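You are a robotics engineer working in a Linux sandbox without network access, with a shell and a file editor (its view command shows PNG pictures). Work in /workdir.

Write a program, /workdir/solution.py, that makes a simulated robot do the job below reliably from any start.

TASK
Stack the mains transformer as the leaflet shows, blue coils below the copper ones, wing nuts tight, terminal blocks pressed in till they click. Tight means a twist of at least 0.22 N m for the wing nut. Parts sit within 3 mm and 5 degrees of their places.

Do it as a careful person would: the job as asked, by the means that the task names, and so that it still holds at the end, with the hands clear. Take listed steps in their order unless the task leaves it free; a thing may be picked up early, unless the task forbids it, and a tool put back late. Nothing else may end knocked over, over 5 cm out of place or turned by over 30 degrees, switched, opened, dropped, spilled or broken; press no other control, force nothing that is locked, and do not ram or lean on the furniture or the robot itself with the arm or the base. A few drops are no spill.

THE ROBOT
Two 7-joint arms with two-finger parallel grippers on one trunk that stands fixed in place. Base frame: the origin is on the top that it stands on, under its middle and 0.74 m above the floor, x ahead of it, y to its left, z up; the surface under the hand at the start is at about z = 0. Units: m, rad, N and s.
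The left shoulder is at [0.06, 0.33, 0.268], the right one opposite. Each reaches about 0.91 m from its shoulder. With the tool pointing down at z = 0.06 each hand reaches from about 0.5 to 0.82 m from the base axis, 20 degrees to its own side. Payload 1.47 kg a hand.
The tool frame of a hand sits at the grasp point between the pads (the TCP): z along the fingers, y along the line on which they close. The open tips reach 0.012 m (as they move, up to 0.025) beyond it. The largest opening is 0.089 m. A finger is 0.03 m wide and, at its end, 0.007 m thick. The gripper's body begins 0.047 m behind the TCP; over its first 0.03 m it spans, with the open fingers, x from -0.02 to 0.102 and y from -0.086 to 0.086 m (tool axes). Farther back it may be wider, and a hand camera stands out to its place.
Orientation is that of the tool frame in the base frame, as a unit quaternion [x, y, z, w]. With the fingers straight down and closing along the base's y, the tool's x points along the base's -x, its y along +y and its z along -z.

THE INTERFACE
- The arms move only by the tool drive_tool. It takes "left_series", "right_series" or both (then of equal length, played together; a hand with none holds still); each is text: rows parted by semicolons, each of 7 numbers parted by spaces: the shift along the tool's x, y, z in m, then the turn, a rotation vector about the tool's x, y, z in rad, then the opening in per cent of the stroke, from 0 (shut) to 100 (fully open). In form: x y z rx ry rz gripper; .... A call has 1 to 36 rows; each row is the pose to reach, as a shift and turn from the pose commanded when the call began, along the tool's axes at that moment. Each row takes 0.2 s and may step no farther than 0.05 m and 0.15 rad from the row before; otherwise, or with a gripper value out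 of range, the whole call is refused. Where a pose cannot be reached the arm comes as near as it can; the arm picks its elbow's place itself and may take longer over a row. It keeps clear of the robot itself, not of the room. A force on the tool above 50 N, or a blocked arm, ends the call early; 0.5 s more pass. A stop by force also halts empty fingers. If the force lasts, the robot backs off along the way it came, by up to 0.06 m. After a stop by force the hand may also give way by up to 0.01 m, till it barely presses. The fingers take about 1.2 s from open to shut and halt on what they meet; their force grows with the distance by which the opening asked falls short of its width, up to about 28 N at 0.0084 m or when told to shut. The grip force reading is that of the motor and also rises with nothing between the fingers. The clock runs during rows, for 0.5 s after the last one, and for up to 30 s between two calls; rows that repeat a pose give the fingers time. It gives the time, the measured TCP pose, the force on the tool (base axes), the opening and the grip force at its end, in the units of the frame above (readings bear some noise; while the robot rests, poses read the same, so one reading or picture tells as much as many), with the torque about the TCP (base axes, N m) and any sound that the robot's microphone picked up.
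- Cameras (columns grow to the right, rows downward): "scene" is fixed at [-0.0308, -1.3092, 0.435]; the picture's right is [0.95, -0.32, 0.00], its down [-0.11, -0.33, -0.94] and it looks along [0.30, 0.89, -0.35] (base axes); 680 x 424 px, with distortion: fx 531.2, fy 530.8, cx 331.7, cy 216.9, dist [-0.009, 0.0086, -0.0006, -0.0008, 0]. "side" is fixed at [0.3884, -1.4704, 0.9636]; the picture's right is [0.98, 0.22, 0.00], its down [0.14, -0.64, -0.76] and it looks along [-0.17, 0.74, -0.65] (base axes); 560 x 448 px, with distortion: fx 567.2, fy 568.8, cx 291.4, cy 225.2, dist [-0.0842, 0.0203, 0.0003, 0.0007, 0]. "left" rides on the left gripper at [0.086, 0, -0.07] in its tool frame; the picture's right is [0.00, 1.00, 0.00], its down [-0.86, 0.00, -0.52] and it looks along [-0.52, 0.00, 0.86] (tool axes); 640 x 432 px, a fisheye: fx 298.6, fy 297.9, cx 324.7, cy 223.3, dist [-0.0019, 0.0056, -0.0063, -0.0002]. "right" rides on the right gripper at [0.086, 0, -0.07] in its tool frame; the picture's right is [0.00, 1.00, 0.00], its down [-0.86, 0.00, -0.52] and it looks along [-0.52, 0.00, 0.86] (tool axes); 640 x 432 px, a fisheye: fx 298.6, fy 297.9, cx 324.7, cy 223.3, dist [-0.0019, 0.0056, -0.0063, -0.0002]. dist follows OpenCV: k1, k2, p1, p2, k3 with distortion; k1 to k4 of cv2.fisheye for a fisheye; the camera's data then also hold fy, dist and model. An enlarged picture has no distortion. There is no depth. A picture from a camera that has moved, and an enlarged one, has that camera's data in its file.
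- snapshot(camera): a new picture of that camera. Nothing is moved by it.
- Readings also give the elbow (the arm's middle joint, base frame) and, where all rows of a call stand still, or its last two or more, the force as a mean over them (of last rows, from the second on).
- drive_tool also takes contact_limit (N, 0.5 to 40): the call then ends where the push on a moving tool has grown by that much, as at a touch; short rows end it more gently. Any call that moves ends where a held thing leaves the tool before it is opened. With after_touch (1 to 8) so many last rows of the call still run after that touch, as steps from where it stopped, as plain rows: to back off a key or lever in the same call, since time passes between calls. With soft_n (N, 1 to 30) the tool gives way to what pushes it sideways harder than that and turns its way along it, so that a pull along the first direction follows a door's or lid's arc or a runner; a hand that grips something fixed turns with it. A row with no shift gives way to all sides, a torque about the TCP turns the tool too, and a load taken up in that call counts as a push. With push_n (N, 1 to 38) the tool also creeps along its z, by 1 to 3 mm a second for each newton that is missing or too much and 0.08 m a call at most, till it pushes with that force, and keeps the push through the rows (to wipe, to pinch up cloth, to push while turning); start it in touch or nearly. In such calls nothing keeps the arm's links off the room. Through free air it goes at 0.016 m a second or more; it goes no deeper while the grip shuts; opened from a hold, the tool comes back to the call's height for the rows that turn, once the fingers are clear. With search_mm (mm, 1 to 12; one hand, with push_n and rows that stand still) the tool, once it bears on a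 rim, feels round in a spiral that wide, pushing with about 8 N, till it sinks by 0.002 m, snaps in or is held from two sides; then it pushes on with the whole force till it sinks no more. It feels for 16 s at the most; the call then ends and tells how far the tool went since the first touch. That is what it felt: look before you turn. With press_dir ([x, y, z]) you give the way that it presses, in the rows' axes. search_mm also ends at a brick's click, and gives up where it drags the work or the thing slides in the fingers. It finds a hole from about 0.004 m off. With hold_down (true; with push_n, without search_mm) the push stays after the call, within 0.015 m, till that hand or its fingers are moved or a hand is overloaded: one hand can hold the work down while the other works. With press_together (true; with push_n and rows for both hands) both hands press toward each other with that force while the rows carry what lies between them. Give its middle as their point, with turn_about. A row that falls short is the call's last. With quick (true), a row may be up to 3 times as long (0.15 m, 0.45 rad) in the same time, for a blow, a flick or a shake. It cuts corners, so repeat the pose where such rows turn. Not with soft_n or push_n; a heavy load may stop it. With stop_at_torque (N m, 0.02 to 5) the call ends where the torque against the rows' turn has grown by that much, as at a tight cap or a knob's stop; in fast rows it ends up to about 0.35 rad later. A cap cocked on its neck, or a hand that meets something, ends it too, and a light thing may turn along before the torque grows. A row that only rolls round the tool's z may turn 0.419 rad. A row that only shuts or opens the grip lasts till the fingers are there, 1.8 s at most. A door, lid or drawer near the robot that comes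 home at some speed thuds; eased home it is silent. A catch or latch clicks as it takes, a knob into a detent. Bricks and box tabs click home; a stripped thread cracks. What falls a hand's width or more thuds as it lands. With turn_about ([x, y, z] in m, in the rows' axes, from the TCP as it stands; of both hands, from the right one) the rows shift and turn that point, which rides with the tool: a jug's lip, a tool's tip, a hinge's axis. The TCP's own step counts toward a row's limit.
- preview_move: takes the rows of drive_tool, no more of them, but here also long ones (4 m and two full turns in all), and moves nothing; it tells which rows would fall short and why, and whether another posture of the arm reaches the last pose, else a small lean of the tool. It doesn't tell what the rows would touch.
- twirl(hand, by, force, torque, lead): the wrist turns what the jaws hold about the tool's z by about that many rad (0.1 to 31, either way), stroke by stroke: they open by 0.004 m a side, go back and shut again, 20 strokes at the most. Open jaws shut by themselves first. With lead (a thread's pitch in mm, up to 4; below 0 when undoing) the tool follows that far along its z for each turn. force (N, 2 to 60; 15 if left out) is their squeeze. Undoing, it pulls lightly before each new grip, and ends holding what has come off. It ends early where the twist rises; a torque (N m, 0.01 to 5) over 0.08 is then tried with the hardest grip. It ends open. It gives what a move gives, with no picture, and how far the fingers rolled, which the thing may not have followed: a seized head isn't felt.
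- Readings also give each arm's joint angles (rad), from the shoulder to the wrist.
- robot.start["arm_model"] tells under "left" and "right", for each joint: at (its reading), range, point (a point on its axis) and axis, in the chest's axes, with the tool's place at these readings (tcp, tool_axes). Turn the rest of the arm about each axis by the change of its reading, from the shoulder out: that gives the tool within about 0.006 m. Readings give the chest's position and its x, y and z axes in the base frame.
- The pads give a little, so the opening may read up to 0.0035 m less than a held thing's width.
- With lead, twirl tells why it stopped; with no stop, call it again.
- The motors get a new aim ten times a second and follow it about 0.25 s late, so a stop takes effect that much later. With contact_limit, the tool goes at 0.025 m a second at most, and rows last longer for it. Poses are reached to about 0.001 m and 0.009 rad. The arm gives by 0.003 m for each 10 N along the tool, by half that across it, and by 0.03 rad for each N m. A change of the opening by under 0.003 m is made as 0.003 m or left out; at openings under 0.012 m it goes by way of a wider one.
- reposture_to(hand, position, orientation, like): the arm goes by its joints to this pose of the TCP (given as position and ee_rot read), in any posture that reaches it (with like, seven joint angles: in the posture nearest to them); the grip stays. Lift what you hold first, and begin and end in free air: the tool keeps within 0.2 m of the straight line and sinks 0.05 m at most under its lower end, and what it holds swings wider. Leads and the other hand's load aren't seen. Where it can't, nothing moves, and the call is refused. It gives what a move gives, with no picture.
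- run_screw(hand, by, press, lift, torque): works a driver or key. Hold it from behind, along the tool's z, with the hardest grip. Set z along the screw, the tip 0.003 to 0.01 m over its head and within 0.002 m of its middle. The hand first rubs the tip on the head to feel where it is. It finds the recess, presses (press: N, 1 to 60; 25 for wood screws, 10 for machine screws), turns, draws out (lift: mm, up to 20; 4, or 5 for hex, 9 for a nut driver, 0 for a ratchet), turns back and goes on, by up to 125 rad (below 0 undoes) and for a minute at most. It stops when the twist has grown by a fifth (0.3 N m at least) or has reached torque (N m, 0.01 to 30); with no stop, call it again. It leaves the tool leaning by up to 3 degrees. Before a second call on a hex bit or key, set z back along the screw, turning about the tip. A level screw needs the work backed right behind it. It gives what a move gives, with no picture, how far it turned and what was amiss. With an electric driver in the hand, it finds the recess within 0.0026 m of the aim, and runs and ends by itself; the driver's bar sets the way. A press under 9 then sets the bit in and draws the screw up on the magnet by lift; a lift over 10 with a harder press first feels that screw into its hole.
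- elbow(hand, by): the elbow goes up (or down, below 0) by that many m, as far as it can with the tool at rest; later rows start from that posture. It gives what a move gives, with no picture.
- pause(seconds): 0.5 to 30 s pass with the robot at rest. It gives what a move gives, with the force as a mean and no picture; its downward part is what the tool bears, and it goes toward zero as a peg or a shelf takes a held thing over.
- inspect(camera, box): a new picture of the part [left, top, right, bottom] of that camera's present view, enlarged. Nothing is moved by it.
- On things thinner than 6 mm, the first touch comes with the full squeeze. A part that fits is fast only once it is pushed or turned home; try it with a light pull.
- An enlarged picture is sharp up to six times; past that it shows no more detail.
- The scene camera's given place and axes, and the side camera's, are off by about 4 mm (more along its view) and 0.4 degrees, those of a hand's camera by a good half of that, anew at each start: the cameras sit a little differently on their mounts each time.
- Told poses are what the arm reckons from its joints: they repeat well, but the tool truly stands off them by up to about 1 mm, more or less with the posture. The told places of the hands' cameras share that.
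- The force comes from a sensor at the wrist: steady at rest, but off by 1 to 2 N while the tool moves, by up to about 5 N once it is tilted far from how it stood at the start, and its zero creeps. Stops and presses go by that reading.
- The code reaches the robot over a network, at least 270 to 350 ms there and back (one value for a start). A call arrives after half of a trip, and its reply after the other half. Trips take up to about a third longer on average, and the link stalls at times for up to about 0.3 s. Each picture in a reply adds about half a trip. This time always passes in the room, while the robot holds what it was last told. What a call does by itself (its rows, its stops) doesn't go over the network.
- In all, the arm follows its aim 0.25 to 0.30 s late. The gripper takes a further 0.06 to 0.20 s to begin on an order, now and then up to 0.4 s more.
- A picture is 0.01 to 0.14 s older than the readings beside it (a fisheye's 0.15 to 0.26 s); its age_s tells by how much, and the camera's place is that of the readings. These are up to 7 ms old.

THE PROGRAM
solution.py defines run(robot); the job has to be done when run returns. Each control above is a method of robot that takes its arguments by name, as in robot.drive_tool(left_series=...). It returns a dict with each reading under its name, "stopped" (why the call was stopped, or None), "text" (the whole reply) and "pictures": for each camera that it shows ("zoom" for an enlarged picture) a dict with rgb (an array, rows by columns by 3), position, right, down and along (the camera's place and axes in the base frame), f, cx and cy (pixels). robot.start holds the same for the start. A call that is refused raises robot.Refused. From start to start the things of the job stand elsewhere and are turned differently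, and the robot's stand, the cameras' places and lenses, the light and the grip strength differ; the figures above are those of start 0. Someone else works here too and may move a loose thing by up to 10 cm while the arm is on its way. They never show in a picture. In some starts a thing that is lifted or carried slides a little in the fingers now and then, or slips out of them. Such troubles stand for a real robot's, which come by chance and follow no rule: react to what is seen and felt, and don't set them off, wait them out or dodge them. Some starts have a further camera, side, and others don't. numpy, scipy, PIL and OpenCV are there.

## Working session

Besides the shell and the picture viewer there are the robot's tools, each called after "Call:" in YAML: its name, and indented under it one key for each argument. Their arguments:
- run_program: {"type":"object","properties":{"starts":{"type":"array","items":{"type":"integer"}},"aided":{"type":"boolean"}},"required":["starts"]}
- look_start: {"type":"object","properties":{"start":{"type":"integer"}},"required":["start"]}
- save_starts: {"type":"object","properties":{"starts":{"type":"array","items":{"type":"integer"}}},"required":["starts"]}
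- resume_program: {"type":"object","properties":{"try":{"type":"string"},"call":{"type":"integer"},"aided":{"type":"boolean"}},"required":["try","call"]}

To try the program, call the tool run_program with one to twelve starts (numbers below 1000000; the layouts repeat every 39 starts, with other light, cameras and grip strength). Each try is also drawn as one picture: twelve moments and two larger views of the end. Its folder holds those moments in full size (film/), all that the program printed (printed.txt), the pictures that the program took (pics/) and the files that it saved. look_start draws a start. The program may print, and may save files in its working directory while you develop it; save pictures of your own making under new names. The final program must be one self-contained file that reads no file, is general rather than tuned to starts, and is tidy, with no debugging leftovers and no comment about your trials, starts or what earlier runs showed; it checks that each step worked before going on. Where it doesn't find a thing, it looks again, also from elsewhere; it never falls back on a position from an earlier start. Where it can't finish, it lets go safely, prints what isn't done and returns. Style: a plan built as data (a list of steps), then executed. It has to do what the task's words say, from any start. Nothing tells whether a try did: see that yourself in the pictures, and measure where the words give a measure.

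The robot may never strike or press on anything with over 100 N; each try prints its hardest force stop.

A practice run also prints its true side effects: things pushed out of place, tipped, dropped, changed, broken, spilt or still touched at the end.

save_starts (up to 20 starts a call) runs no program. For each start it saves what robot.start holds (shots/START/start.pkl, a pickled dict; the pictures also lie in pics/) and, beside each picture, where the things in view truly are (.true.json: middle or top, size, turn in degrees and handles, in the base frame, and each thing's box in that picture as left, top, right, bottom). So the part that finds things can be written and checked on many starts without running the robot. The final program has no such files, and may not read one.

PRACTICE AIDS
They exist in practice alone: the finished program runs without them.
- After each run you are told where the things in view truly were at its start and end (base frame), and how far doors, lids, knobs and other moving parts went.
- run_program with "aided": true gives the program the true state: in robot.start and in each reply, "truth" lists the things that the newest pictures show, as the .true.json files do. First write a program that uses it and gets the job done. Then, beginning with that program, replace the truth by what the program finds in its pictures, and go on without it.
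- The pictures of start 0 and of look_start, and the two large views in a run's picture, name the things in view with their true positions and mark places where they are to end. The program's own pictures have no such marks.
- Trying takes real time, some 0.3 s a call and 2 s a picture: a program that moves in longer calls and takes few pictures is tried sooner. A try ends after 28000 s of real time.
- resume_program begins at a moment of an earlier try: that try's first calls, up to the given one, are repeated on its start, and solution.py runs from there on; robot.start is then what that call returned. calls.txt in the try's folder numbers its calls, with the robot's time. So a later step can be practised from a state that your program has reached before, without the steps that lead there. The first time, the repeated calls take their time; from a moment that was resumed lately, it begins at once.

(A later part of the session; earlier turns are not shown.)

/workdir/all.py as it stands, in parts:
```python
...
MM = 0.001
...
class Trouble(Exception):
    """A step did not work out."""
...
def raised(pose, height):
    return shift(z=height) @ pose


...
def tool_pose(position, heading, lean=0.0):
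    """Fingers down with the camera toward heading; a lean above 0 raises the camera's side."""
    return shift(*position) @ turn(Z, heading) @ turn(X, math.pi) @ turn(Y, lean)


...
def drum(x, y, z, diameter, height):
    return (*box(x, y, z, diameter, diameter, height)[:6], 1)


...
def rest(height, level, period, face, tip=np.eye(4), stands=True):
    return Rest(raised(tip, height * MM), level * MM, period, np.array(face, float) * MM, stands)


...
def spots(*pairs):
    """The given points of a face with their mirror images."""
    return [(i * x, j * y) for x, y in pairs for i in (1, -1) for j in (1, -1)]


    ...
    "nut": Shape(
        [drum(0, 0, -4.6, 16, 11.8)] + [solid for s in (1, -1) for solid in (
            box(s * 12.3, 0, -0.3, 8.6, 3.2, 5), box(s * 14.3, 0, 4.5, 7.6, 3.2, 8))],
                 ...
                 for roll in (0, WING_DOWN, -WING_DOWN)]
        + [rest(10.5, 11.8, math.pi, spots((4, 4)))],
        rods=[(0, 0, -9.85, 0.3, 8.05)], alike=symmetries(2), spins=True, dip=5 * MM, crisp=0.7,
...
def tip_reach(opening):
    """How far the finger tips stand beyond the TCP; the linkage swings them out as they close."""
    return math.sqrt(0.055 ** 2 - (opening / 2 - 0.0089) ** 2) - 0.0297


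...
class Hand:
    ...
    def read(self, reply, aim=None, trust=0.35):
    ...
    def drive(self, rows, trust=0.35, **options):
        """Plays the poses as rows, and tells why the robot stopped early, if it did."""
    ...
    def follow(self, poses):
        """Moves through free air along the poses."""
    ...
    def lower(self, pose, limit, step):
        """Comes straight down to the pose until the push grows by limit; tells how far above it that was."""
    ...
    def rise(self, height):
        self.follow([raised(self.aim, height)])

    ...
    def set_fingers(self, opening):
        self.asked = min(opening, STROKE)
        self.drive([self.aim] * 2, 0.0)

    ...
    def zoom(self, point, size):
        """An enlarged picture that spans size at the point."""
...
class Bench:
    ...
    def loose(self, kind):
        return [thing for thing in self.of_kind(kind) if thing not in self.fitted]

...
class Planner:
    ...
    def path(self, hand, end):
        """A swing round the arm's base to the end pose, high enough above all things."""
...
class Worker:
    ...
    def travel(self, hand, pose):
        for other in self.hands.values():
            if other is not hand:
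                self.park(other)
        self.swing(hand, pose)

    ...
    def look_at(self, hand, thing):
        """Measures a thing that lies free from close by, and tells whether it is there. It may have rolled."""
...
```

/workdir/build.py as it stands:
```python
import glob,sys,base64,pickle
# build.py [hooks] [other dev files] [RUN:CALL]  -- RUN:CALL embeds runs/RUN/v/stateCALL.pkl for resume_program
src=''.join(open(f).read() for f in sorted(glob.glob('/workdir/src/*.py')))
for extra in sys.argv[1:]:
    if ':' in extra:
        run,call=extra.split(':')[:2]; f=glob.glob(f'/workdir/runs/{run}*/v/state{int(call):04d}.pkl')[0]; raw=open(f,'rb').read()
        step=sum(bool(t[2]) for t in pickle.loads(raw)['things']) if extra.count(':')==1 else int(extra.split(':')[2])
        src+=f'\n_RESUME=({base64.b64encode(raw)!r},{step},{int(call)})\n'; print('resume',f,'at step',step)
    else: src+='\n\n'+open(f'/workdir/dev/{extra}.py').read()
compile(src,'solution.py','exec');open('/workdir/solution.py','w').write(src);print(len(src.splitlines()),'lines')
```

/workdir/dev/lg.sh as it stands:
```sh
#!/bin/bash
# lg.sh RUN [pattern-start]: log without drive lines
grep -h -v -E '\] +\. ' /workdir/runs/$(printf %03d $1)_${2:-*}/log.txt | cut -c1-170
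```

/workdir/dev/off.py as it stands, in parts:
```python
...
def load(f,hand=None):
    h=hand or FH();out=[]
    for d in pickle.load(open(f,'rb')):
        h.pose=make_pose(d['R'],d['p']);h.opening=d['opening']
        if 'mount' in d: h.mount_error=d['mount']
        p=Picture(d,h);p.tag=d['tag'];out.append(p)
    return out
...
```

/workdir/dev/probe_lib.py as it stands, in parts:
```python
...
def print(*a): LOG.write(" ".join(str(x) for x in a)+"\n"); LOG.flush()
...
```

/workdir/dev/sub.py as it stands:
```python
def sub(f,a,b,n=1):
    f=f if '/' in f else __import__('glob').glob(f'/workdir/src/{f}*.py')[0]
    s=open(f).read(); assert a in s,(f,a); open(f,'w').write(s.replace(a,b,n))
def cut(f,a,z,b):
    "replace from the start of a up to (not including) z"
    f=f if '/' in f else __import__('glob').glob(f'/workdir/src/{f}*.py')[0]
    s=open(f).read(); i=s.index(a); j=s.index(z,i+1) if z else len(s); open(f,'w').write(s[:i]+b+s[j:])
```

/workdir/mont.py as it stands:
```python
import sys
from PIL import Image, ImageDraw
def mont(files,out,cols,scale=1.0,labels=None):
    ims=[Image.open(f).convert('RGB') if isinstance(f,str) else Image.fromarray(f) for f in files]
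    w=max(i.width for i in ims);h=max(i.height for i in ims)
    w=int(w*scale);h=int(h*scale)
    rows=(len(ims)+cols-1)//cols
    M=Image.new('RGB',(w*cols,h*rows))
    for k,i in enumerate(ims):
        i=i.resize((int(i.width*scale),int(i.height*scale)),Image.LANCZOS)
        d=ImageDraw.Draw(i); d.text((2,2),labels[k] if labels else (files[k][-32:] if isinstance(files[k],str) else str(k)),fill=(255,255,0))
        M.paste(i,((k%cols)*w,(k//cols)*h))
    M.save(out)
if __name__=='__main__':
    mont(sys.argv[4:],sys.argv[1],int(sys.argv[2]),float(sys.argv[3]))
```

```bash
cd /workdir && cat src/g_worker.py
```

```text
# ---------------------------------------------------------------- working with the hands

SEEN_SUPPORT, GOOD_SUPPORT = 0.6, 0.8
SIDE_STEP = 45 * MM
ON_STUD = np.array([0.5 * MM, 0.5 * MM, 3 * MM, 0.01, 0.01, 0.1])
PITCH, WINGS_BELOW_TCP, WING_ROOM = 1.25 * MM, 28.2 * MM, 48 * MM
STROKE_END, FAST_ROLL, TIGHT = 1.3, 0.4, 0.36
AS_GRIPPED = np.array([1 * MM, 0.4 * MM, 0.15 * MM, 0.008, 0.008, 0.008])
SLID = np.array([2 * MM, 0.4 * MM, 2 * MM, 0.012, 0.08, 0.012])
CLICK_PUSH, LEGS_A_PART = 26, 14
STANDING = np.array([1.5 * MM, 1.5 * MM, 0.7 * MM, 0.003, 0.003, 0.02])
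FEELERS = MM * np.array([(0, 0), (1, 0), (-1, 0), (0, 1), (0, -1), (1.2, 1.2), (-1.2, 1.2), (-1.2, -1.2), (1.2, -1.2)])
# Hand, place of the TCP and heading for pictures of the bench; the second round looks from elsewhere.
SURVEYS = [[("left", 0.33, 0.17, 0), ("left", 0.36, 0.4, 0), ("right", 0.33, -0.8, 0), ("right", 0.33, -0.55, 0),
            ("right", 0.36, -0.3, 0), ("right", 0.33, -0.05, 0)],
           [("right", x, y, heading) for x, heading in ((0.22, -QUARTER), (0.45, QUARTER))
            for y in (-0.75, -0.52, -0.15, 0.02)]
           + [("left", x, y, heading) for x, heading in ((0.22, -QUARTER), (0.45, QUARTER)) for y in (0.15, 0.5)]]


class Worker:
    def __init__(self, robot):
        self.robot, self.bench = robot, Bench()
        self.hands = {name: Hand(robot, name) for name in ("right", "left")}
        self.planner = Planner(self.bench, list(self.hands.values()))
        self.parked = set()

    # ---- getting about

    def travel(self, hand, pose):
        for other in self.hands.values():
            if other is not hand:
                self.park(other)
        self.swing(hand, pose)

    def swing(self, hand, pose):
        self.parked.discard(hand)
        if np.linalg.norm(to_twist(inverse(hand.pose) @ pose) * (1, 1, 1, 0.1, 0.1, 0.1)) < 12 * MM:
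            return hand.follow([pose])
        path = self.planner.path(hand, pose)
        if path is None:
            self.straighten(hand)
            path = self.planner.path(hand, pose)
        if path is None:
            self.planner.failed.append((hand, pose))
            raise Trouble(f"the {hand.name} arm finds no way there")
        hand.follow(path)

    def straighten(self, hand):
        """Rises, and puts the arm back in its plain posture."""
        place = polar(hand.pose, hand.arm.base)
        high = from_polar((np.clip(place[0], 0.3, 0.42), place[1], 0.4, np.clip(place[3], -2.5, 2.5), 0), hand.arm.base)
        hand.follow(self.planner.path(hand, high) or [raised(hand.aim, max(0.3 - hand.pose[2, 3], 0))])
        plain = from_polar((*polar(high, hand.arm.base)[:3], 0, 0), hand.arm.base)
        with contextlib.suppress(self.robot.Refused):
            hand.read(self.robot.reposture_to(
                hand=hand.name, position=plain[:3, 3].tolist(), like=hand.arm.solve(plain[None])[0][0].tolist(),
                orientation=Rotation.from_matrix(plain[:3, :3]).as_quat().tolist()))

    def park(self, hand):
        if hand not in self.parked:
            self.swing(hand, from_polar((0.34, math.copysign(1.2, hand.arm.base[1]), 0.36, 0, 0), hand.arm.base))
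            self.parked.add(hand)

    # ---- looking

    def survey(self, stations):
        pictures = []
        for name, x, y, heading in stations:
            if self.bench.area[1] - 0.15 < y < self.bench.area[3] + 0.15:
                with contextlib.suppress(Trouble):
                    self.travel(self.hands[name], tool_pose((x, y, 0.38), heading, 0.26))
                    pictures.append(self.hands[name].snapshot())
        return pictures

    def find_everything(self):
        bench, pictures = self.bench, []
        for stations in SURVEYS:
            pictures += self.survey(stations)
            if bench.of_kind("core") or bench.find_core(pictures):
                bench.find_kit(pictures)
                if all(len(bench.of_kind(kind)) == count for kind, count, _ in KIT):
                    break
        if not bench.of_kind("core"):
            raise Trouble("the core is not to be seen")

    def calibrate(self, hand):
        """Fits the camera's mount to views of one thing from several sides."""
        if hand.calibrated:
            return
        hand.calibrated = True
        things = [thing for thing in self.bench.things if thing.kind in ("core", "bar", "spacer", "blue coil",
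                                                                         "copper coil", "yoke")]
        thing = min(things, key=lambda t: abs(polar(t.pose, hand.arm.base)[0] - 0.42) - 2 * t.shape.radius)
        bearing, middle = polar(thing.pose, hand.arm.base)[1], thing.pose[:3, 3]
        pictures = []
        for twist, lean, height in ((-2.0, 0, 0.2), (-0.7, 0.45, 0.2), (0.6, 0, 0.33), (1.9, -0.15, 0.2)):
            with contextlib.suppress(Trouble):
                self.travel(hand, tool_pose((*middle[:2], height), bearing - twist, lean))
                pictures.append(hand.zoom(middle + (0, 0, 0.03), 2.2 * thing.shape.radius))
        if len(pictures) > 2:
            others = self.bench.besides(thing)
            pose = sweep(thing.shape, thing.pose, pictures, others, (6 * MM, 6 * MM, 0, 0, 0, 0.04), 2 * MM)
            pose = refine(thing.shape, pose, pictures, others, reach=4 * MM, calibrate=True)
            if support(thing.shape, pose, pictures, others) > SEEN_SUPPORT:
                thing.pose = pose
            else:
                hand.mount_error, hand.calibrated = np.eye(4), False

    def measure(self, thing, pictures, play, axes=np.eye(3), spans=None):
        """Fits the thing anew, and tells whether the pictures bear it out."""
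        shape, others = thing.shape, self.bench.besides(thing)
        starts = [thing.pose, sweep(shape, thing.pose, pictures, others, spans, 1.2 * MM, axes)]
        poses = [refine(shape, start, pictures, others, play, axes, reach=1.5 * MM) for start in starts]
        scores = [support(shape, pose, pictures, others) for pose in poses]
        best = int(scores[1] > scores[0] + 0.02)
        thing.score = scores[best]
        if thing.score > SEEN_SUPPORT:
            thing.pose = poses[best]
        return thing.score > SEEN_SUPPORT

    def look_at(self, hand, thing):
        """Measures a thing that lies free from close by, and tells whether it is there. It may have rolled."""
        picture = hand.zoom(thing.pose[:3, 3], 2 * thing.shape.radius + 0.03)
        spans = (7 * MM, 7 * MM, 0, 0, 0, 0.12 if len(thing.shape.alike) < 24 else 0)
        fits = []
        for thing.pose in rolled_poses(thing.shape, thing.pose):
            self.measure(thing, [picture], ON_TOP, spans=spans)
            fits.append((thing.score, thing.pose))
        thing.score, thing.pose = max(fits, key=lambda fit: fit[0])
        return thing.score > SEEN_SUPPORT

    def seek(self, kind, near=None):
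        """Looks for one more thing of the kind: round a place first, then all over the bench."""
        ways = [(lying, floor) for lying in SHAPES[kind].rests for floor in {0.0, LAID_OUT_AT[kind]}]
        rounds = [(stations, self.bench.area) for stations in SURVEYS]
        if near is not None:
            hand = min(self.hands.values(), key=lambda each: gap_between(each.pose, near))
            radius, bearing = polar(near, hand.arm.base)[:2]
            x, y = from_polar((np.clip(radius - 0.04, 0.28, 0.5), bearing, 0, 0, 0), hand.arm.base)[:2, 3]
            rounds.insert(0, ([(hand.name, x, y, bearing)], overlap(self.bench.area, square_about(near, 0.2))))
        for stations, area in rounds:
            for thing in self.bench.find(kind, 1, self.survey(stations), area, ways):
                return thing
        raise GiveUp(f"a {kind} is nowhere to be seen")

    def measure_load(self, hand):
        """Fits the load in the fingers. One picture tells its distance poorly, so that is left
        as it was gripped unless the load has plainly slid."""
        thing, others = hand.load, self.bench.besides(hand.load)
        thing.pose = gripped = hand.pose @ hand.gripped
        pictures = [hand.zoom(gripped[:3, 3], 2 * thing.shape.radius + 0.02)]
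        sight = unit(gripped[:3, 3] - pictures[0].camera[:3, 3])
        across = unit(np.cross(hand.pose[:3, Y], sight))
        axes = np.stack([across, np.cross(sight, across), sight], 1)
        held = refine(thing.shape, gripped, pictures, others, AS_GRIPPED, axes, reach=1.5 * MM)
        score = support(thing.shape, held, pictures, others)
        for span in (2.4 * MM, 12 * MM):
            if self.measure(thing, pictures, SLID, hand.pose[:3, :3], (span, 0, span, 0, 30 * span, 0)) and (
                    max(score, thing.score) > GOOD_SUPPORT):
                break
        slide = np.linalg.norm([*(thing.pose - gripped)[:3, 3] @ axes * (1, 0, 0.4),
                                angle_between(thing.pose, gripped) * thing.shape.radius * 0.7])
        if max(score, thing.score) < SEEN_SUPPORT:
            raise Trouble(f"the {thing.kind} is not seen in the fingers")
        if slide > 1.3 * MM and thing.score > score:
            hand.gripped = inverse(hand.pose) @ thing.pose
        else:
            thing.pose = held
        hand.in_hand = inverse(hand.pose) @ thing.pose

    def measure_holder(self, holder, pictures):
        """Fits what a part goes onto. It stands level, but each arm sees it a little differently."""
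        fitted, before = self.bench.fitted, holder.pose
        level = fitted[holder].pose[2, 3] if holder in fitted else 0.0
        holder.pose = shift(*before[:2, 3], level) @ turn(Z, math.atan2(before[1, 0], before[0, 0]))
        if not any(self.measure(holder, pictures, STANDING, spans=(span, span, 0, 0, 0, 6 * span))
                   for span in (3.6 * MM, 15 * MM)):
            raise Trouble(f"the {holder.kind} is not seen where it was")
        for thing, seat in fitted.items():
            if seat.holder is holder:
                thing.pose = holder.pose @ inverse(before) @ thing.pose

    # ---- taking and putting

    def take(self, thing, leg):
        hand, width = leg.hand, leg.grip.width
        self.calibrate(hand)
        hand.asked = width + 2 * FINGER_ROOM
        planned = thing.pose @ leg.grip.tool
        self.travel(hand, raised(planned, LOOK_HEIGHT))
        if not self.look_at(hand, thing):
            raise Lost(f"the {thing.kind} is not where it was")
        grasp = thing.pose @ leg.grip.tool
        if gap_between(grasp, planned) > 7 * MM or angle_between(grasp, planned) > 0.12:
            raise Replan(f"the {thing.kind} lies a little differently")
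        hand.follow([raised(grasp, 45 * MM)])
        short = hand.lower(raised(grasp, 4 * MM), 3, 3 * MM) + 4 * MM
        if short < 6 * MM:
            short = hand.lower(grasp, 2, 1 * MM)
        if short > 2.5 * MM:
            hand.rise(LOOK_HEIGHT - short)
            raise Trouble(f"the fingers met something beside the {thing.kind}")
        hand.set_fingers(0)
        if abs(hand.opening - width + 1 * MM) > 2.5 * MM:
            hand.set_fingers(width + 2 * FINGER_ROOM)
            hand.rise(LOOK_HEIGHT)
            raise Trouble(f"the fingers did not close on the {thing.kind}")
        hand.load, hand.held_width, hand.in_hand = thing, width, inverse(hand.pose) @ thing.pose
        hand.in_hand = make_pose(inverse(leg.grip.tool)[:3, :3], hand.in_hand[:3, 3])
        hand.in_hand[1, 3] = inverse(leg.grip.tool)[1, 3]
        hand.gripped = hand.in_hand
        hand.rise(max(40 * MM, thing.sunk + 10 * MM))

    def align(self, hand, seat):
        """Brings the load just above its seat. What it goes onto is first seen from both sides."""
        holder, views = seat.holder, []
        if holder:
            tool = seat.place @ inverse(hand.in_hand)
            height = max(seat.rise + LOOK_HEIGHT / 2, STUD_TOP * MM + 0.03 - seat.place[2, 3]) * (holder.kind != "board")
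            ahead, across = unit(np.cross(tool[:3, 1], (0, 0, -1))), tool[:3, 1]
            long = hand.load.shape.radius > 0.07
            for back, side in [(0, 1), (0.11, 1), (0.11, -1), (0, -1)] if long else [(0.03, 1), (0.03, -1)]:
                self.travel(hand, shift(*(side * SIDE_STEP * across - back * ahead)) @ raised(tool, max(height, 0.045)))
                views.append(hand.zoom(seat.place[:3, 3] + (0, 0, seat.rise / 2), 0.22 if long else 0.16))
            self.measure_holder(holder, views)
            self.measure_load(hand)
        for height in (LOOK_HEIGHT / 2,) * (not holder) + (5 * MM,) * 3:
            self.travel(hand, raised(seat.place, seat.rise + height) @ inverse(hand.in_hand))
            expected = inverse(seat.place) @ hand.load.pose
            self.measure_load(hand)
            if holder and not long:
                self.measure_holder(holder, [*views, hand.zoom(seat.place[:3, 3] + (0, 0, seat.rise / 2), 0.16)])
            change = to_twist(inverse(expected) @ inverse(seat.place) @ hand.load.pose)
            if height < 10 * MM and np.linalg.norm(change * (1, 1, 1, 0.03, 0.03, 0.03)) < 1.2 * MM:
                return

    def enter(self, hand, seat):
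        """Starts the load over or into its holder, feeling round where it bears on the rim."""
        started = max(seat.rise - 6 * MM, hand.load.shape.dip)
        for x, y in FEELERS:
            tool = shift(x, y) @ seat.place @ inverse(hand.in_hand)
            if x or y:
                hand.follow([raised(tool, seat.rise + 2 * MM)])
            if hand.sink(raised(tool, started), 6, 1 * MM) < 1.7 * MM:
                return tool
        hand.rise(LOOK_HEIGHT / 2)
        raise Trouble(f"the {hand.load.kind} does not fit onto the {seat.holder.kind}")

    def put(self, leg, slack=None):
        """Lowers the load into its seat. It may be let go slack above it, where the finger tips touch first."""
        hand, seat, thing = leg.hand, leg.seat, leg.hand.load
        self.align(hand, seat)
        tool = self.enter(hand, seat) if seat.rise > 6 * MM else seat.place @ inverse(hand.in_hand)
        if seat.rise > 12 * MM:
            hand.sink(raised(tool, 5 * MM), 7, 4 * MM)
        short = hand.sink(raised(tool, -1.5 * MM), 3, 1 * MM) - 1.5 * MM
        if short > (slack or thing.shape.dip + 3 * MM):
            raise Trouble(f"the {thing.kind} stops short of its seat")
        self.let_go(leg)

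    def let_go(self, leg):
        """Opens the fingers and rises, then sees where the part has come to lie."""
        hand, seat, thing = leg.hand, leg.seat, leg.hand.load
        hand.load, thing.pose, thing.sunk = None, seat.place, seat.rise
        hand.set_fingers(leg.grip.width + 2 * LET_GO_ROOM)
        hand.rise(seat.rise + LOOK_HEIGHT / 2)
        hand.set_fingers(leg.grip.width + 4 * FINGER_ROOM)
        if self.look_at(hand, thing) and leg.last and not seat.rise and (
                gap_between(thing.pose, seat.place) > 2 * MM or angle_between(thing.pose, seat.place) > 0.05):
            raise Replan(f"the {thing.kind} sits beside its place")

    def screw(self, leg):
        """Sets the nut on the end of its stud, and runs it down by half turns."""
        nut, axis = leg.hand.load, leg.seat.place[:3, 3]
        self.put(leg, 3 * MM)
        hand = self.planner.turning_hand(leg.seat.place)
        self.calibrate(hand)
        bearing = polar(leg.seat.place, hand.arm.base)[1]
        hand.asked = WING_ROOM
        self.travel(hand, raised(self.over_wings(nut, axis, bearing), LOOK_HEIGHT / 2))
        if not self.measure_nut(hand, nut) or gap_between(nut.pose, leg.seat.place) > 3 * MM:
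            raise Lost("the nut is not on its stud")
        axis = nut.pose[:3, 3]
        for stroke in range(30):
            starting = nut.pose[2, 3] > leg.seat.place[2, 3] - 1.2 * PITCH
            grasp = self.over_wings(nut, axis, bearing)
            hand.follow([shift(*grasp[:3, 3] - hand.aim[:3, 3]) @ hand.aim])
            hand.roll(axis, wrapped(heading_of(hand.aim) - bearing) - wrapped(heading_of(grasp) - bearing), FAST_ROLL)
            hand.set_fingers(0)
            angle = wrapped(heading_of(grasp) - bearing) + STROKE_END
            if starting:
                stopped = hand.roll(axis, angle, FAST_ROLL, push_n=4, stop_at_torque=0.15)
            else:
                stopped = hand.roll(axis, angle, FAST_ROLL, PITCH * angle / (2 * math.pi), stop_at_torque=0.12)
            nut.pose = shift(*axis[:2], hand.pose[2, 3] - WINGS_BELOW_TCP) @ turn(Z, heading_of(hand.pose))
            if stopped:
                break
            force = hand.force
            hand.set_fingers(WING_ROOM)
            axis = axis + 0.1 * MM * (force - hand.force)
            if starting or stroke % 4 == 0:
                self.measure_nut(hand, nut)
        for _ in range(10):
            if hand.torque[Z] > TIGHT:
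                break
            hand.roll(axis, 0.08, 0.04)
        nut.pose = shift(*nut.pose[:3, 3]) @ turn(Z, heading_of(hand.pose))
        hand.set_fingers(WING_ROOM)
        hand.follow([raised(hand.aim, 20 * MM), raised(hand.aim, 20 * MM) @ turn(Z, -QUARTER)])
        self.measure_nut(hand, nut)
        hand.rise(0.03)

    @staticmethod
    def over_wings(nut, axis, bearing):
        """The tool pose for pinching the wings' faces that leaves the wrist most room to turn on."""
        ahead = (math.atan2(nut.pose[1, 0], nut.pose[0, 0]) - bearing + STROKE_END - 0.5) % math.pi + 0.5
        return tool_pose((*axis[:2], nut.pose[2, 3] + WINGS_BELOW_TCP), bearing - STROKE_END + ahead)

    def measure_nut(self, hand, nut):
        return self.measure(nut, [hand.zoom(nut.pose[:3, 3], 0.06)], ON_STUD, spans=(0, 0, 3.6 * MM, 0, 0, 0.3))

    def plug(self, leg):
        """Feels the terminal's pegs into their holes and presses until it clicks."""
        hand, seat, thing = leg.hand, leg.seat, leg.hand.load
        self.align(hand, seat)
        hand.heard = ""
        hand.lower(seat.place @ inverse(hand.in_hand), 2, 0.5 * MM)
        hand.drive([hand.aim] * 3, push_n=CLICK_PUSH, search_mm=4)
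        if not hand.clicked:
            self.measure_load(hand)
            if np.linalg.norm((thing.pose - seat.place)[:3, 3]) > 3.5 * MM:
                raise Trouble("the terminal's pegs did not find their holes")
        self.let_go(leg)
        if not hand.clicked:
            above = tool_pose(seat.place[:3, 3], heading_of(hand.pose)) @ shift(z=-tip_reach(0) - 9 * MM)
            hand.asked = 0
            hand.follow([raised(above, 25 * MM), raised(above, 10 * MM)])
            hand.lower(above, 3, 1 * MM)
            hand.drive([hand.aim] * 8, push_n=CLICK_PUSH + 6)
            hand.rise(LOOK_HEIGHT / 2)
        if not hand.clicked:
            raise Trouble("the terminal did not click")

    # ---- a step from start to end

    def deliver(self, leg, finish):
        """Brings the load into the leg's seat; after two tries it is set down for a new grip."""
        hand = leg.hand
        for _ in range(2):
            try:
                return finish(self, leg)
            except Trouble as trouble:
                if isinstance(trouble, Lost) or not hand.load:
                    raise
                print(f"{trouble}; trying again")
                self.draw_back(hand, leg.seat)
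        self.put(self.planner.way_out(leg))
        raise Replan("a new grip is needed")

    def draw_back(self, hand, seat):
        if gap_between(hand.load.pose, seat.place) < 0.02:
            hand.rise(max(seat.place[2, 3] + seat.rise + LOOK_HEIGHT / 2 - hand.load.pose[2, 3], 2 * MM))

    def fit(self, kind, seat, finish):
        """Brings a part of the kind to the seat, with stops on the way where needed."""
        bench, thing, near = self.bench, None, None
        for _ in range(LEGS_A_PART):
            if thing is None:
                known = bench.loose(kind) if near is None else []
                thing = min(known, key=lambda t: gap_between(t.pose, seat.place)) if known else self.seek(kind, near)
            leg = self.planner.first_leg(thing, seat)
            try:
                self.take(thing, leg)
                self.deliver(leg, finish if leg.last else Worker.put)
            except Lost as trouble:
                print(f"{trouble}; looking for it")
                bench.things.remove(thing)
                leg.hand.load, thing, near = None, None, thing.pose
            except Trouble as trouble:
                if leg.hand.load:
                    raise
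                print(f"{trouble}; trying again")
            else:
                if leg.last:
                    bench.fitted[thing] = seat
                    return
        raise GiveUp(f"the {kind} did not get to its place")

    def withdraw(self):
        """Sets down what is still held, and takes the hands out of the way."""
        for hand in self.hands.values():
            with contextlib.suppress(Trouble, self.robot.Refused):
                if hand.load:
                    hand.lower(raised(hand.aim, -hand.load.pose[2, 3]), 3, 4 * MM)
                    hand.load = None
                    hand.set_fingers(hand.held_width + 2 * FINGER_ROOM)
                    hand.rise(LOOK_HEIGHT)
            with contextlib.suppress(Trouble, self.robot.Refused):
                self.park(hand)
```

```bash
cd /workdir && cat dev/ps.py dev/t10.py dev/t11.py dev/x1.py dev/vm.py; ls dev; dev/lg.sh 28 | tail -30
```

```text
from off import *
class FR:
    class Refused(Exception): pass
    def __init__(s,st): s.start=st
def world(run,call,start=None):
    d=glob.glob(f'/workdir/runs/{int(run):03d}_*')[0]
    st=pickle.load(open(f'{d}/v/state{call:04d}.pkl','rb'))
    s0=pickle.load(open(f'/workdir/shots/{int(d.split("start")[1])%39 if int(d.split("start")[1])%39<20 else 0}/start.pkl','rb')); s0.update(st.get('start',{}))
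    w=Worker(FR(s0));b=w.bench;b.things=[]
    for k,p,f,x in st['things']:
        t=Thing(k,p);vars(t).update(x);b.things.append(t)
        if f:b.fitted[t]=Seat(t.pose)
    b.core=b.of_kind('core')[0];b.area=st['area'];b.room.pose=st['room']
    return w
def tool(T): return '(%.1f %.1f %.1f h%.0f l%.0f)'%(*(T[:3,3]*1e3),math.degrees(math.atan2(T[0,1],-T[1,1])),math.degrees(lean_of(T)))
from ps import *
w=world(24,564);b=w.bench
t=b.loose('nut')[0]
st=PLAN[15];seat=Seat(shift(st.x*MM,0,st.z*MM),b.core,st.rise*MM,st.leans)
for k in range(4):
    t0=time.time();r=w.planner.first_leg(t,seat);print(r.hand.name,r.grip.width,r.grip.cost,tool(t.pose@r.grip.tool),tool(r.seat.place@r.grip.tool),r.last,time.time()-t0)
    if r.last:break
    t.pose=max(rolled_poses(t.shape,r.seat.place),key=lambda e:abs(e[2,0]))
from ps import *
G=grips_of('nut');S=SHAPES['nut']
side=S.rests[1].pose;stand=S.rests[3].pose
for i,g in enumerate(G):
    T=side@g.tool
    if abs(T[2,1])<.05 and -.6<lean_of(T)<1.1:
        low=moved_balls(T,tip_balls(g.width));U=stand@g.tool;lu=moved_balls(U,tip_balls(g.width))
        print(i,'%.1f'%(g.width*1e3),tool(T),'%.2f'%g.cost,'low %.1f'%((low[:,2]-low[:,3]).min()*1e3),tool(U),'low %.1f'%((lu[:,2]-lu[:,3]).min()*1e3))
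PLAN[:]=PLAN[:15]
from off import *
def loadm(run,n):
    d=pickle.load(open(glob.glob(f'/workdir/runs/{int(run):03d}_*/v/{int(n):03d}.pkl')[0] if str(run).isdigit() else f'/workdir/runs/{run}/v/{int(n):03d}.pkl','rb'))
    pics=[];oth=[Thing(*o) for o in d['others']]
    for p in d['pics']:
        h=FH();h.pose=p['tool'];h.opening=p['opening'];h.mount_error=p['mount'];h.in_hand=p.get('in_hand');h.load=oth[d['load'][0]] if d.get('load') else None
        pics.append(Picture(dict(p,rgb=cv2.imdecode(p['jpg'],1)),h))
    return d,pics,oth
if __name__=='__main__':
    ims=[]
    for n in sys.argv[2:]:
        d,pics,oth=loadm(sys.argv[1],n)
        ims+=[draw(p,[Thing(d['kind'],d['after'])],oth) for p in pics]
    mont(ims,'/workdir/pics/m1.png',min(3,len(ims)),.8 if len(ims)>2 else 1)
bench0.pkl
bench13.pkl
bench3.pkl
bench4.pkl
bench6.pkl
bench7.pkl
bench8.pkl
bench9.pkl
cal1.npy
hooks.py
lg.sh
m1.py
meas.py
off.py
probe_lib.py
ps.py
rect.py
sub.py
t1.py
t10.py
t11.py
t2.py
t3.py
t4.py
t5.py
t6.py
t7.py
t8.py
t9.py
vl.sh
vm.py
x1.py
x2.py
x3.py
x4.py
    try: r=f(*a,**k)
           ~^^^^^^^^
  File "solution.py", line 1677, in fit
    thing = min(known, key=lambda t: gap_between(t.pose, seat.place)) if known else self.seek(kind, near)
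                                                                                    ~~~~~~~~~^^^^^^^^^^^^
  File "solution.py", line 1792, in g
    try: r=f(*a,**k)
           ~^^^^^^^^
  File "solution.py", line 1449, in seek
    for thing in self.bench.find(kind, 1, self.survey(stations), area, ways):
                 ~~~~~~~~~~~~~~~^^^^^^^^^^^^^^^^^^^^^^^^^^^^^^^^^^^^^^^^^^^^
  File "solution.py", line 1792, in g
    try: r=f(*a,**k)
           ~^^^^^^^^
  File "solution.py", line 1019, in find
    found += [thing for way in ways for thing in self.candidates(kind, *way, picture, seen)]
                                                 ~~~~~~~~~~~~~~~^^^^^^^^^^^^^^^^^^^^^^^^^^^
  File "solution.py", line 1004, in candidates
    for pose in detect(kind, lying, floor, picture, area, self.things, 8):
                ~~~~~~^^^^^^^^^^^^^^^^^^^^^^^^^^^^^^^^^^^^^^^^^^^^^^^^^^^
  File "solution.py", line 672, in detect
    kernel = face_template(shape, lying, heading, cell)
  File "solution.py", line 649, in face_template
    half = math.ceil(np.linalg.norm(points[level, :2], axis=1).max() / cell) + 1
                     ~~~~~~~~~~~~~~~~~~~~~~~~~~~~~~~~~~~~~~~~~~~~~^^
    return umr_maximum(a, axis, None, out, keepdims, initial, where)
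ValueError: zero-size array to reduction operation maximum which has no identity

[596 1264 49s] END
```

```bash
cd /workdir && cat dev/off.py dev/x2.py dev/x3.py dev/x4.py | head -120; head -40 runs/028_start1/log.txt | cut -c1-200; python3 -c "
import pickle;s=pickle.load(open('shots/1/start.pkl','rb'));print(s['arm_model']['right']['range'])"
```

```text
import sys,pickle,time;sys.path+=['/workdir','/workdir/dev']
import glob
src=''.join(open(f).read() for f in sorted(glob.glob('/workdir/src/*.py')))
exec(compile(src,'/workdir/all.py','exec')); open('/workdir/all.py','w').write(src)
from mont import mont
np.set_printoptions(suppress=True,precision=2,linewidth=200)
class FH:
    mount_error=np.eye(4);load=None
def load(f,hand=None):
    h=hand or FH();out=[]
    for d in pickle.load(open(f,'rb')):
        h.pose=make_pose(d['R'],d['p']);h.opening=d['opening']
        if 'mount' in d: h.mount_error=d['mount']
        p=Picture(d,h);p.tag=d['tag'];out.append(p)
    return out
def draw(pic,things,others=(),k=1,gam=.8,crop=None):
    im=cv2.resize((255*(pic.image/255)**gam).astype(np.uint8),None,fx=k,fy=k,interpolation=cv2.INTER_CUBIC)
    for t in things:
        e=pic.visible_edges(t.shape,t.pose,[o for o in others if o is not t])
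        for u in (pic.project(to_world(t.pose,e[:,:3]))+.5)*k-.5: cv2.circle(im,(int(u[0]*16),int(u[1]*16)),16,(255,0,255),-1,cv2.LINE_AA,4)
    return im
NAMES={'transformer core':'core','iron yoke':'yoke','clamp bar':'bar','fibre spacer':'spacer','primary coil':'blue coil','secondary coil':'copper coil','stud sleeve':'sleeve','steel washer':'washer','wing nut':'nut'}
def desc(T): return '%.1f %.1f %.1f yaw %.1f'%(*(T[:3,3]*1e3),math.degrees(math.atan2(T[1,0],T[0,0])))
def _exp(w,*a):
    hand=w.hands['right']
    spot=next(w.bench.free_spots(w.bench.loose('nut')[0],np.array([0.45,-0.3])))
    x,y=spot[:2,3];log('spot',x,y)
    for op,lean in ((0.0887,0),(0.05,0),(0.039,0),(0.024,0),(0.0,0),(0.039,-30),(0.039,15),(0.039,30),(0.039,45),(0.039,60)):
        hand.asked=op
        w.travel(hand,tool_pose((x,y,0.06),0 if lean<20 else 1.5,math.radians(lean)))
        hand.set_fingers(op)
        hand.lower(tool_pose((x,y,0.036),0 if lean<20 else 1.5,math.radians(lean)),2,3*MM)
        hand.lower(tool_pose((x,y,0.008),0 if lean<20 else 1.5,math.radians(lean)),2,0.5*MM)
        log('TOUCH',op,lean,'op %.1f z %.2f'%(hand.opening*1e3,hand.pose[2,3]*1e3),hand.force)
        hand.rise(0.03)
Worker.bring=_exp
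PLAN[:]=PLAN[:15]
def run(robot):
    robot=_Robot(robot);robot.start=dict(robot.start,pictures={'right':robot.snapshot(camera='right')['pictures']['right']})
    h=Hand(robot,'right');h.asked=0.047
    axis=np.array([0.4580,-0.1457,0])
    h.follow([tool_pose((*axis[:2],0.1768),math.radians(177))])
    h.set_fingers(0)
    def pic(n):
        z=h.zoom(h.pose[:3,3]-(0,0,0.03),0.07);cv2.imwrite(f'z{n}.png',z.data['rgb'][...,::-1])
    pic(0)
    for k in range(14):
        h.roll(axis,0.1,0.05)
        if k%4==3: h.read(robot.pause(seconds=1.0),h.aim)
    pic(1)
    h.set_fingers(0.047);h.rise(0.04)
def _plug(w,leg):
    h,seat=leg.hand,leg.seat
    w.align(h,seat)
    def pic(n):
        z=h.zoom(h.load.pose[:3,3],0.07);cv2.imwrite(f'z{n}.png',z.data['rgb'][...,::-1])
    tool=seat.place@inverse(h.in_hand);log('SEAT TOOL',_tool(tool))
    for k,(x,y) in enumerate(((0,0),(0,1.5),(1.5,0),(-2,-1.5),(1,-2.5))):
        t=shift(x*MM,y*MM)@tool
        h.follow([raised(t,10*MM)])
        h.lower(raised(t,-1*MM),2,0.5*MM)
        r=w.robot.drive_tool(**h.series([h.aim]*3),push_n=11 if k<4 else 26,search_mm=4);h.read(r)
        log('TEXT',[l for l in r['text'].split('\n') if not l.startswith(('left','right','chest','clock'))]);pic(k)
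        if k<4: h.rise(0.012);w.measure_load(h)
    raise Trouble('end')
PLAN[16].finish=_plug
[566 0 14s] LEG nut (162.0 -482.0 8.0 y-95.3 t0.0) right w39 (157.9 -481.6 29.5 h-5 l-30) -> (437.9 -279.3 29.5 h60 l-30) stop 12.9s
[568 1205 18s]    . drive r 13  (157.9 -481.5 99.9 h-5 l-30) op 51.2 g0 F [0.9, 0.5, 1.0] Tz 0.08 q3 0.9 q7 -0.8  
[569 1205 19s]   measure#1 nut True s0.90 (161.4 -481.8 8.0 y-95.1 t0.0) moved [-0.68  0.23  0.  ] 0.2deg
[569 1205 19s]   measure#2 nut False s0.39 (162.0 -482.0 8.0 y-95.3 t18.3) moved [0. 0. 0.] 0.0deg
[569 1205 19s]   measure#3 nut False s0.45 (162.0 -482.0 8.0 y-95.3 t18.3) moved [0. 0. 0.] 0.0deg
[570 1207 20s]    . drive r 2  (157.4 -481.1 74.6 h-5 l-30) op 51.2 g0 F [0.7, 0.5, 1.0] Tz 0.07 q3 0.9 q7 -0.8  
[571 1211 20s]    . drive r 15 {'contact_limit': 3} (157.8 -481.7 33.4 h-5 l-30) op 51.2 g0 F [0.8, 0.4, 1.1] Tz 0.07 q3 1.1 q7 -0.6  
[572 1213 21s]    . drive r 5 {'contact_limit': 2} (157.5 -481.7 29.3 h-5 l-30) op 50.8 g0 F [0.9, 0.3, 1.1] Tz 0.06 q3 1.1 q7 -0.6  
[573 1214 21s]    . drive r 2  (157.5 -481.8 29.5 h-5 l-30) op 38.7 g23 F [0.7, 0.5, 1.4] Tz 0.07 q3 1.1 q7 -0.6  
[574 1216 22s]    . drive r 2  (157.9 -481.9 69.7 h-5 l-30) op 38.7 g24 F [0.9, 0.4, 0.8] Tz 0.07 q3 0.9 q7 -0.7  
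[574 1216 22s]  > put
[576 1221 23s]    . drive r 20  (438.5 -279.9 64.4 h60 l-30) op 38.7 g24 F [0.5, -0.1, 1.4] Tz -0.02 q3 2.0 q7 -0.9  
[577 1221 24s]   measure#4 nut True s1.13 (440.9 -275.9 43.5 y-29.7 t0.3) moved [0.42 0.66 0.54] 0.5deg
[577 1221 24s]   LOAD nut held [-0.15  0.07 -0.2 ] [ 0.07 -0.07 -0.4 ]
[579 1224 25s]    . drive r 4  (438.0 -278.9 34.3 h59 l-30) op 38.7 g23 F [0.7, -0.2, 1.0] Tz -0.03 q3 2.1 q7 -0.9  
[580 1224 26s]   measure#5 nut True s0.92 (440.1 -275.1 12.9 y-30.2 t0.1) moved [0.07 0.47 0.09] 0.4deg
[580 1224 26s]   LOAD nut held [ 0.07 -0.15  0.02] [ 0.04 -0.06 -0.32]
[581 1227 27s]    . drive r 8 {'contact_limit': 3} (438.5 -279.1 29.4 h59 l-30) op 38.7 g23 F [0.5, 0.0, 1.5] Tz -0.02 q3 2.1 q7 -0.9 stopped in row 8 (right): contact's line, as far along as the tool
[582 1228 27s]    . drive r 2  (438.5 -279.1 29.4 h59 l-30) op 44.5 g0 F [0.7, -0.1, 1.3] Tz -0.03 q3 2.1 q7 -0.9  
[583 1230 28s]    . drive r 2  (437.9 -279.5 64.5 h59 l-30) op 44.5 g0 F [0.6, 0.0, 0.8] Tz -0.03 q3 2.0 q7 -0.9  
[584 1231 28s]    . drive r 2  (438.0 -279.4 64.4 h59 l-30) op 62.5 g0 F [0.6, -0.2, 0.9] Tz -0.04 q3 2.0 q7 -0.9  
[585 1231 29s]   measure#6 nut False s0.37 (440.0 -275.7 8.0 y-30.0 t0.0) moved [0. 0. 0.] 0.0deg
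[585 1231 29s]   measure#7 nut True s0.89 (442.8 -277.0 8.0 y-29.8 t18.3) moved [ 2.77 -1.27  0.01] 0.2deg
[585 1231 29s]   measure#8 nut False s0.31 (440.0 -275.7 8.0 y-30.0 t18.3) moved [0. 0. 0.] 0.0deg
[585 1231 36s] LEG nut (442.8 -277.0 8.0 y-29.8 t18.3) right w38 (440.3 -281.3 25.2 h-120 l-0) -> (303.1 -183.3 161.1 h-82 l90) last 7.2s
[587 1247 40s]    . drive r 32  (439.9 -281.0 94.8 h-120 l0) op 49.5 g0 F [0.4, 0.2, 0.9] Tz 0.0 q3 1.5 q7 1.4  
[588 1247 41s]   measure#9 nut True s1.01 (443.0 -277.0 8.0 y-29.9 t18.3) moved [ 0.23 -0.    0.  ] 0.1deg
[588 1247 41s]   measure#10 nut False s0.41 (442.8 -277.0 8.0 y-29.8 t18.3) moved [0. 0. 0.] 0.0deg
[588 1247 41s]   measure#11 nut True s0.62 (442.8 -276.9 8.0 y-33.1 t0.0) moved [ 0.03  0.11 -0.  ] 3.3deg
[589 1249 41s]    . drive r 2  (440.6 -281.4 70.1 h-120 l0) op 49.5 g0 F [0.3, 0.1, 0.9] Tz 0.0 q3 1.5 q7 1.4  
[590 1253 42s]    . drive r 15 {'contact_limit': 3} (441.1 -281.7 29.1 h-120 l0) op 49.5 g0 F [0.1, 0.1, 0.7] Tz 0.01 q3 1.7 q7 1.4  
[591 1255 43s]    . drive r 5 {'contact_limit': 2} (441.0 -281.3 25.4 h-120 l0) op 49.5 g0 F [0.3, 0.1, 0.9] Tz 0.0 q3 1.7 q7 1.4  
[592 1257 43s]    . drive r 2  (441.0 -281.5 25.5 h-120 l0) op 38.0 g23 F [0.3, 0.0, 1.1] Tz 0.0 q3 1.7 q7 1.4  
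[593 1258 44s]    . drive r 2  (440.2 -281.9 65.2 h-120 l0) op 10.0 g1 F [0.7, 0.2, 0.7] Tz 0.0 q3 1.6 q7 1.4 stopped in row 2 (right): the held thing left the tool; the commanded pose is now the meas
[593 1258 44s] TROUBLE in take : the nut slipped from the fingers
[593 1258 44s]  > seek
[595 1264 45s]    . drive r 23  (402.6 -283.1 379.3 h8 l15) op 0.0 g20 F [0.1, 0.1, 0.8] Tz -0.03 q3 0.5 q7 -0.5  
[596 1264 49s] Traceback (most recent call last):
  File "solution.py", line 1851, in run
    try: _run(robot)
[[-3.05433, 3.05433], [-2.02458, 2.05949], [-3.05433, 3.05433], [-0.05236, 3.15905], [-3.05433, 3.05433], [-1.65806, 3.10669], [-3.05433, 3.05433]]
```

```bash
cd /workdir && cat > dev/x5.py <<'EOF'
def _exp(w,kind,seat,finish):
    h=w.hands['right'];nut=w.bench.loose('nut')[0]
    def pic(n):
        z=h.zoom(nut.pose[:3,3],0.08);cv2.imwrite(f'z{n}.png',z.data['rgb'][...,::-1])
    def base():
        top=nut.pose[:3,2];heading=math.atan2(top[1],top[0])
        p=nut.pose[:3,3]+5*MM*top
        return p,heading
    p,heading=base()
    h.asked=0.051
    w.travel(h,tool_pose((*p[:2],0.09),heading));w.look_at(h,nut);pic(0)
    # B: level by pressing
    for k in range(3):
        p,heading=base()
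        side=np.sign(nut.pose[2,0])*nut.pose[:3,0]*(1,1,0)*2.5*MM if abs(nut.pose[2,0])>0.1 else 0*p
        p=p+side
        h.set_fingers(0.025)
        low=tool_pose((*p[:2],9.5*MM+tip_reach(0.025)),heading)
        h.follow([raised(low,10*MM)])
        h.lower(raised(low,-2*MM),2,0.5*MM);pic(f'b{k}')
        h.drive([raised(h.aim,z*MM) for z in (0.5,1,1.5,2,3,4,6)])
        pic(f'c{k}')
        h.rise(0.04);h.set_fingers(0.051);w.look_at(h,nut)
        h.read(w.robot.pause(seconds=3),h.aim);w.look_at(h,nut)
        if abs(nut.pose[2,0])<0.1 and k==0:
            p,heading=base();low=tool_pose((*p[:2],25.4*MM),heading)
            h.follow([raised(low,20*MM)]);h.lower(low,2,2*MM);h.set_fingers(0);h.set_fingers(0.051);h.rise(0.04);w.look_at(h,nut)
    raise Trouble('end')
Worker.fit=_exp
Worker.withdraw=lambda w:None
EOF
python3 - <<'EOF'
import sys;sys.path.append('dev')
from sub import *
sub('b','[drum(0, 0, -4.6, 16, 11.8)]','[drum(0, 0, -4.85, 16, 11.3)]')
sub('b','rest(10.5, 11.8, math.pi, spots((4, 4)))','rest(10.5, 11.3, math.pi, spots((4, 4)))')
EOF
python3 build.py hooks x5 028:585:15
```

```text
resume /workdir/runs/028_start1/v/state0585.pkl at step 15
1888 lines
```

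Call:
resume_program:
  try: "028_start1"
  call: 585

```text
start 1: the program ran to its end; ended at 1302 s after 39 calls; force stops 0; side effects: none; picture: runs/029_start1/film.png
truly, at the start (base frame, m): transformer core middle [0.382, -0.173, 0.075], turned -160.0 degrees; iron yoke middle [0.438, 0.223, 0.012], turned -134.0 degrees; clamp bar middle [0.215, -0.109, 0.016], turned -106.0 degrees; fibre spacer middle [0.371, 0.069, 0.02], turned -116.0 degrees; primary coil middle [0.208, 0.094, 0.014], turned 59.0 degrees; fibre spacer middle [0.333, -0.006, 0.02], turned -116.0 degrees; secondary coil middle [0.561, -0.399, 0.014], turned 38.0 degrees; stud sleeve middle [0.375, -0.37, 0.057], turned -92.0 degrees; steel washer middle [0.245, -0.365, 0.02], turned -92.0 degrees; fibre spacer middle [0.446, 0.032, 0.02], turned -116.0 degrees; primary coil middle [0.229, 0.246, 0.014], turned -28.0 degrees; fibre spacer middle [0.409, -0.043, 0.02], turned -116.0 degrees; secondary coil middle [0.147, -0.559, 0.014], turned 138.0 degrees; stud sleeve middle [0.37, -0.49, 0.057], turned -92.0 degrees; steel washer middle [0.24, -0.485, 0.02], turned -92.0 degrees; wing nut middle [0.161, -0.481, 0.008], turned -95.0 degrees
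truly, at the end (base frame, m): transformer core middle [0.381, -0.173, 0.075], turned -160.0 degrees; iron yoke middle [0.382, -0.173, 0.116], turned -160.0 degrees; clamp bar middle [0.382, -0.173, 0.132], turned 20.0 degrees; fibre spacer middle [0.346, -0.186, 0.071], turned -160.0 degrees; primary coil middle [0.417, -0.16, 0.054], turned 20.0 degrees; fibre spacer middle [0.346, -0.186, 0.037], turned 110.0 degrees; secondary coil middle [0.417, -0.16, 0.088], turned 110.0 degrees; stud sleeve middle [0.458, -0.146, 0.081], turned -50.0 degrees; steel washer middle [0.458, -0.146, 0.137], turned -57.0 degrees; fibre spacer middle [0.418, -0.16, 0.071], turned -160.0 degrees; primary coil middle [0.346, -0.186, 0.054], turned -70.0 degrees; fibre spacer middle [0.418, -0.16, 0.037], turned -160.0 degrees; secondary coil middle [0.345, -0.186, 0.088], turned -161.0 degrees; stud sleeve middle [0.306, -0.201, 0.081], turned -47.0 degrees; steel washer middle [0.305, -0.2, 0.137], turned -43.0 degrees; wing nut middle [0.442, -0.277, 0.008], turned -30.0 degrees
resumed with ['3.66 times; it has an f, cx and cy of its own', 'arm_model', 'chest axes', 'chest position', 'clock', 'pictures', 'stopped', 'text'] ['zoom']
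Stopped: end. Not done: nut, terminal, terminal.
```

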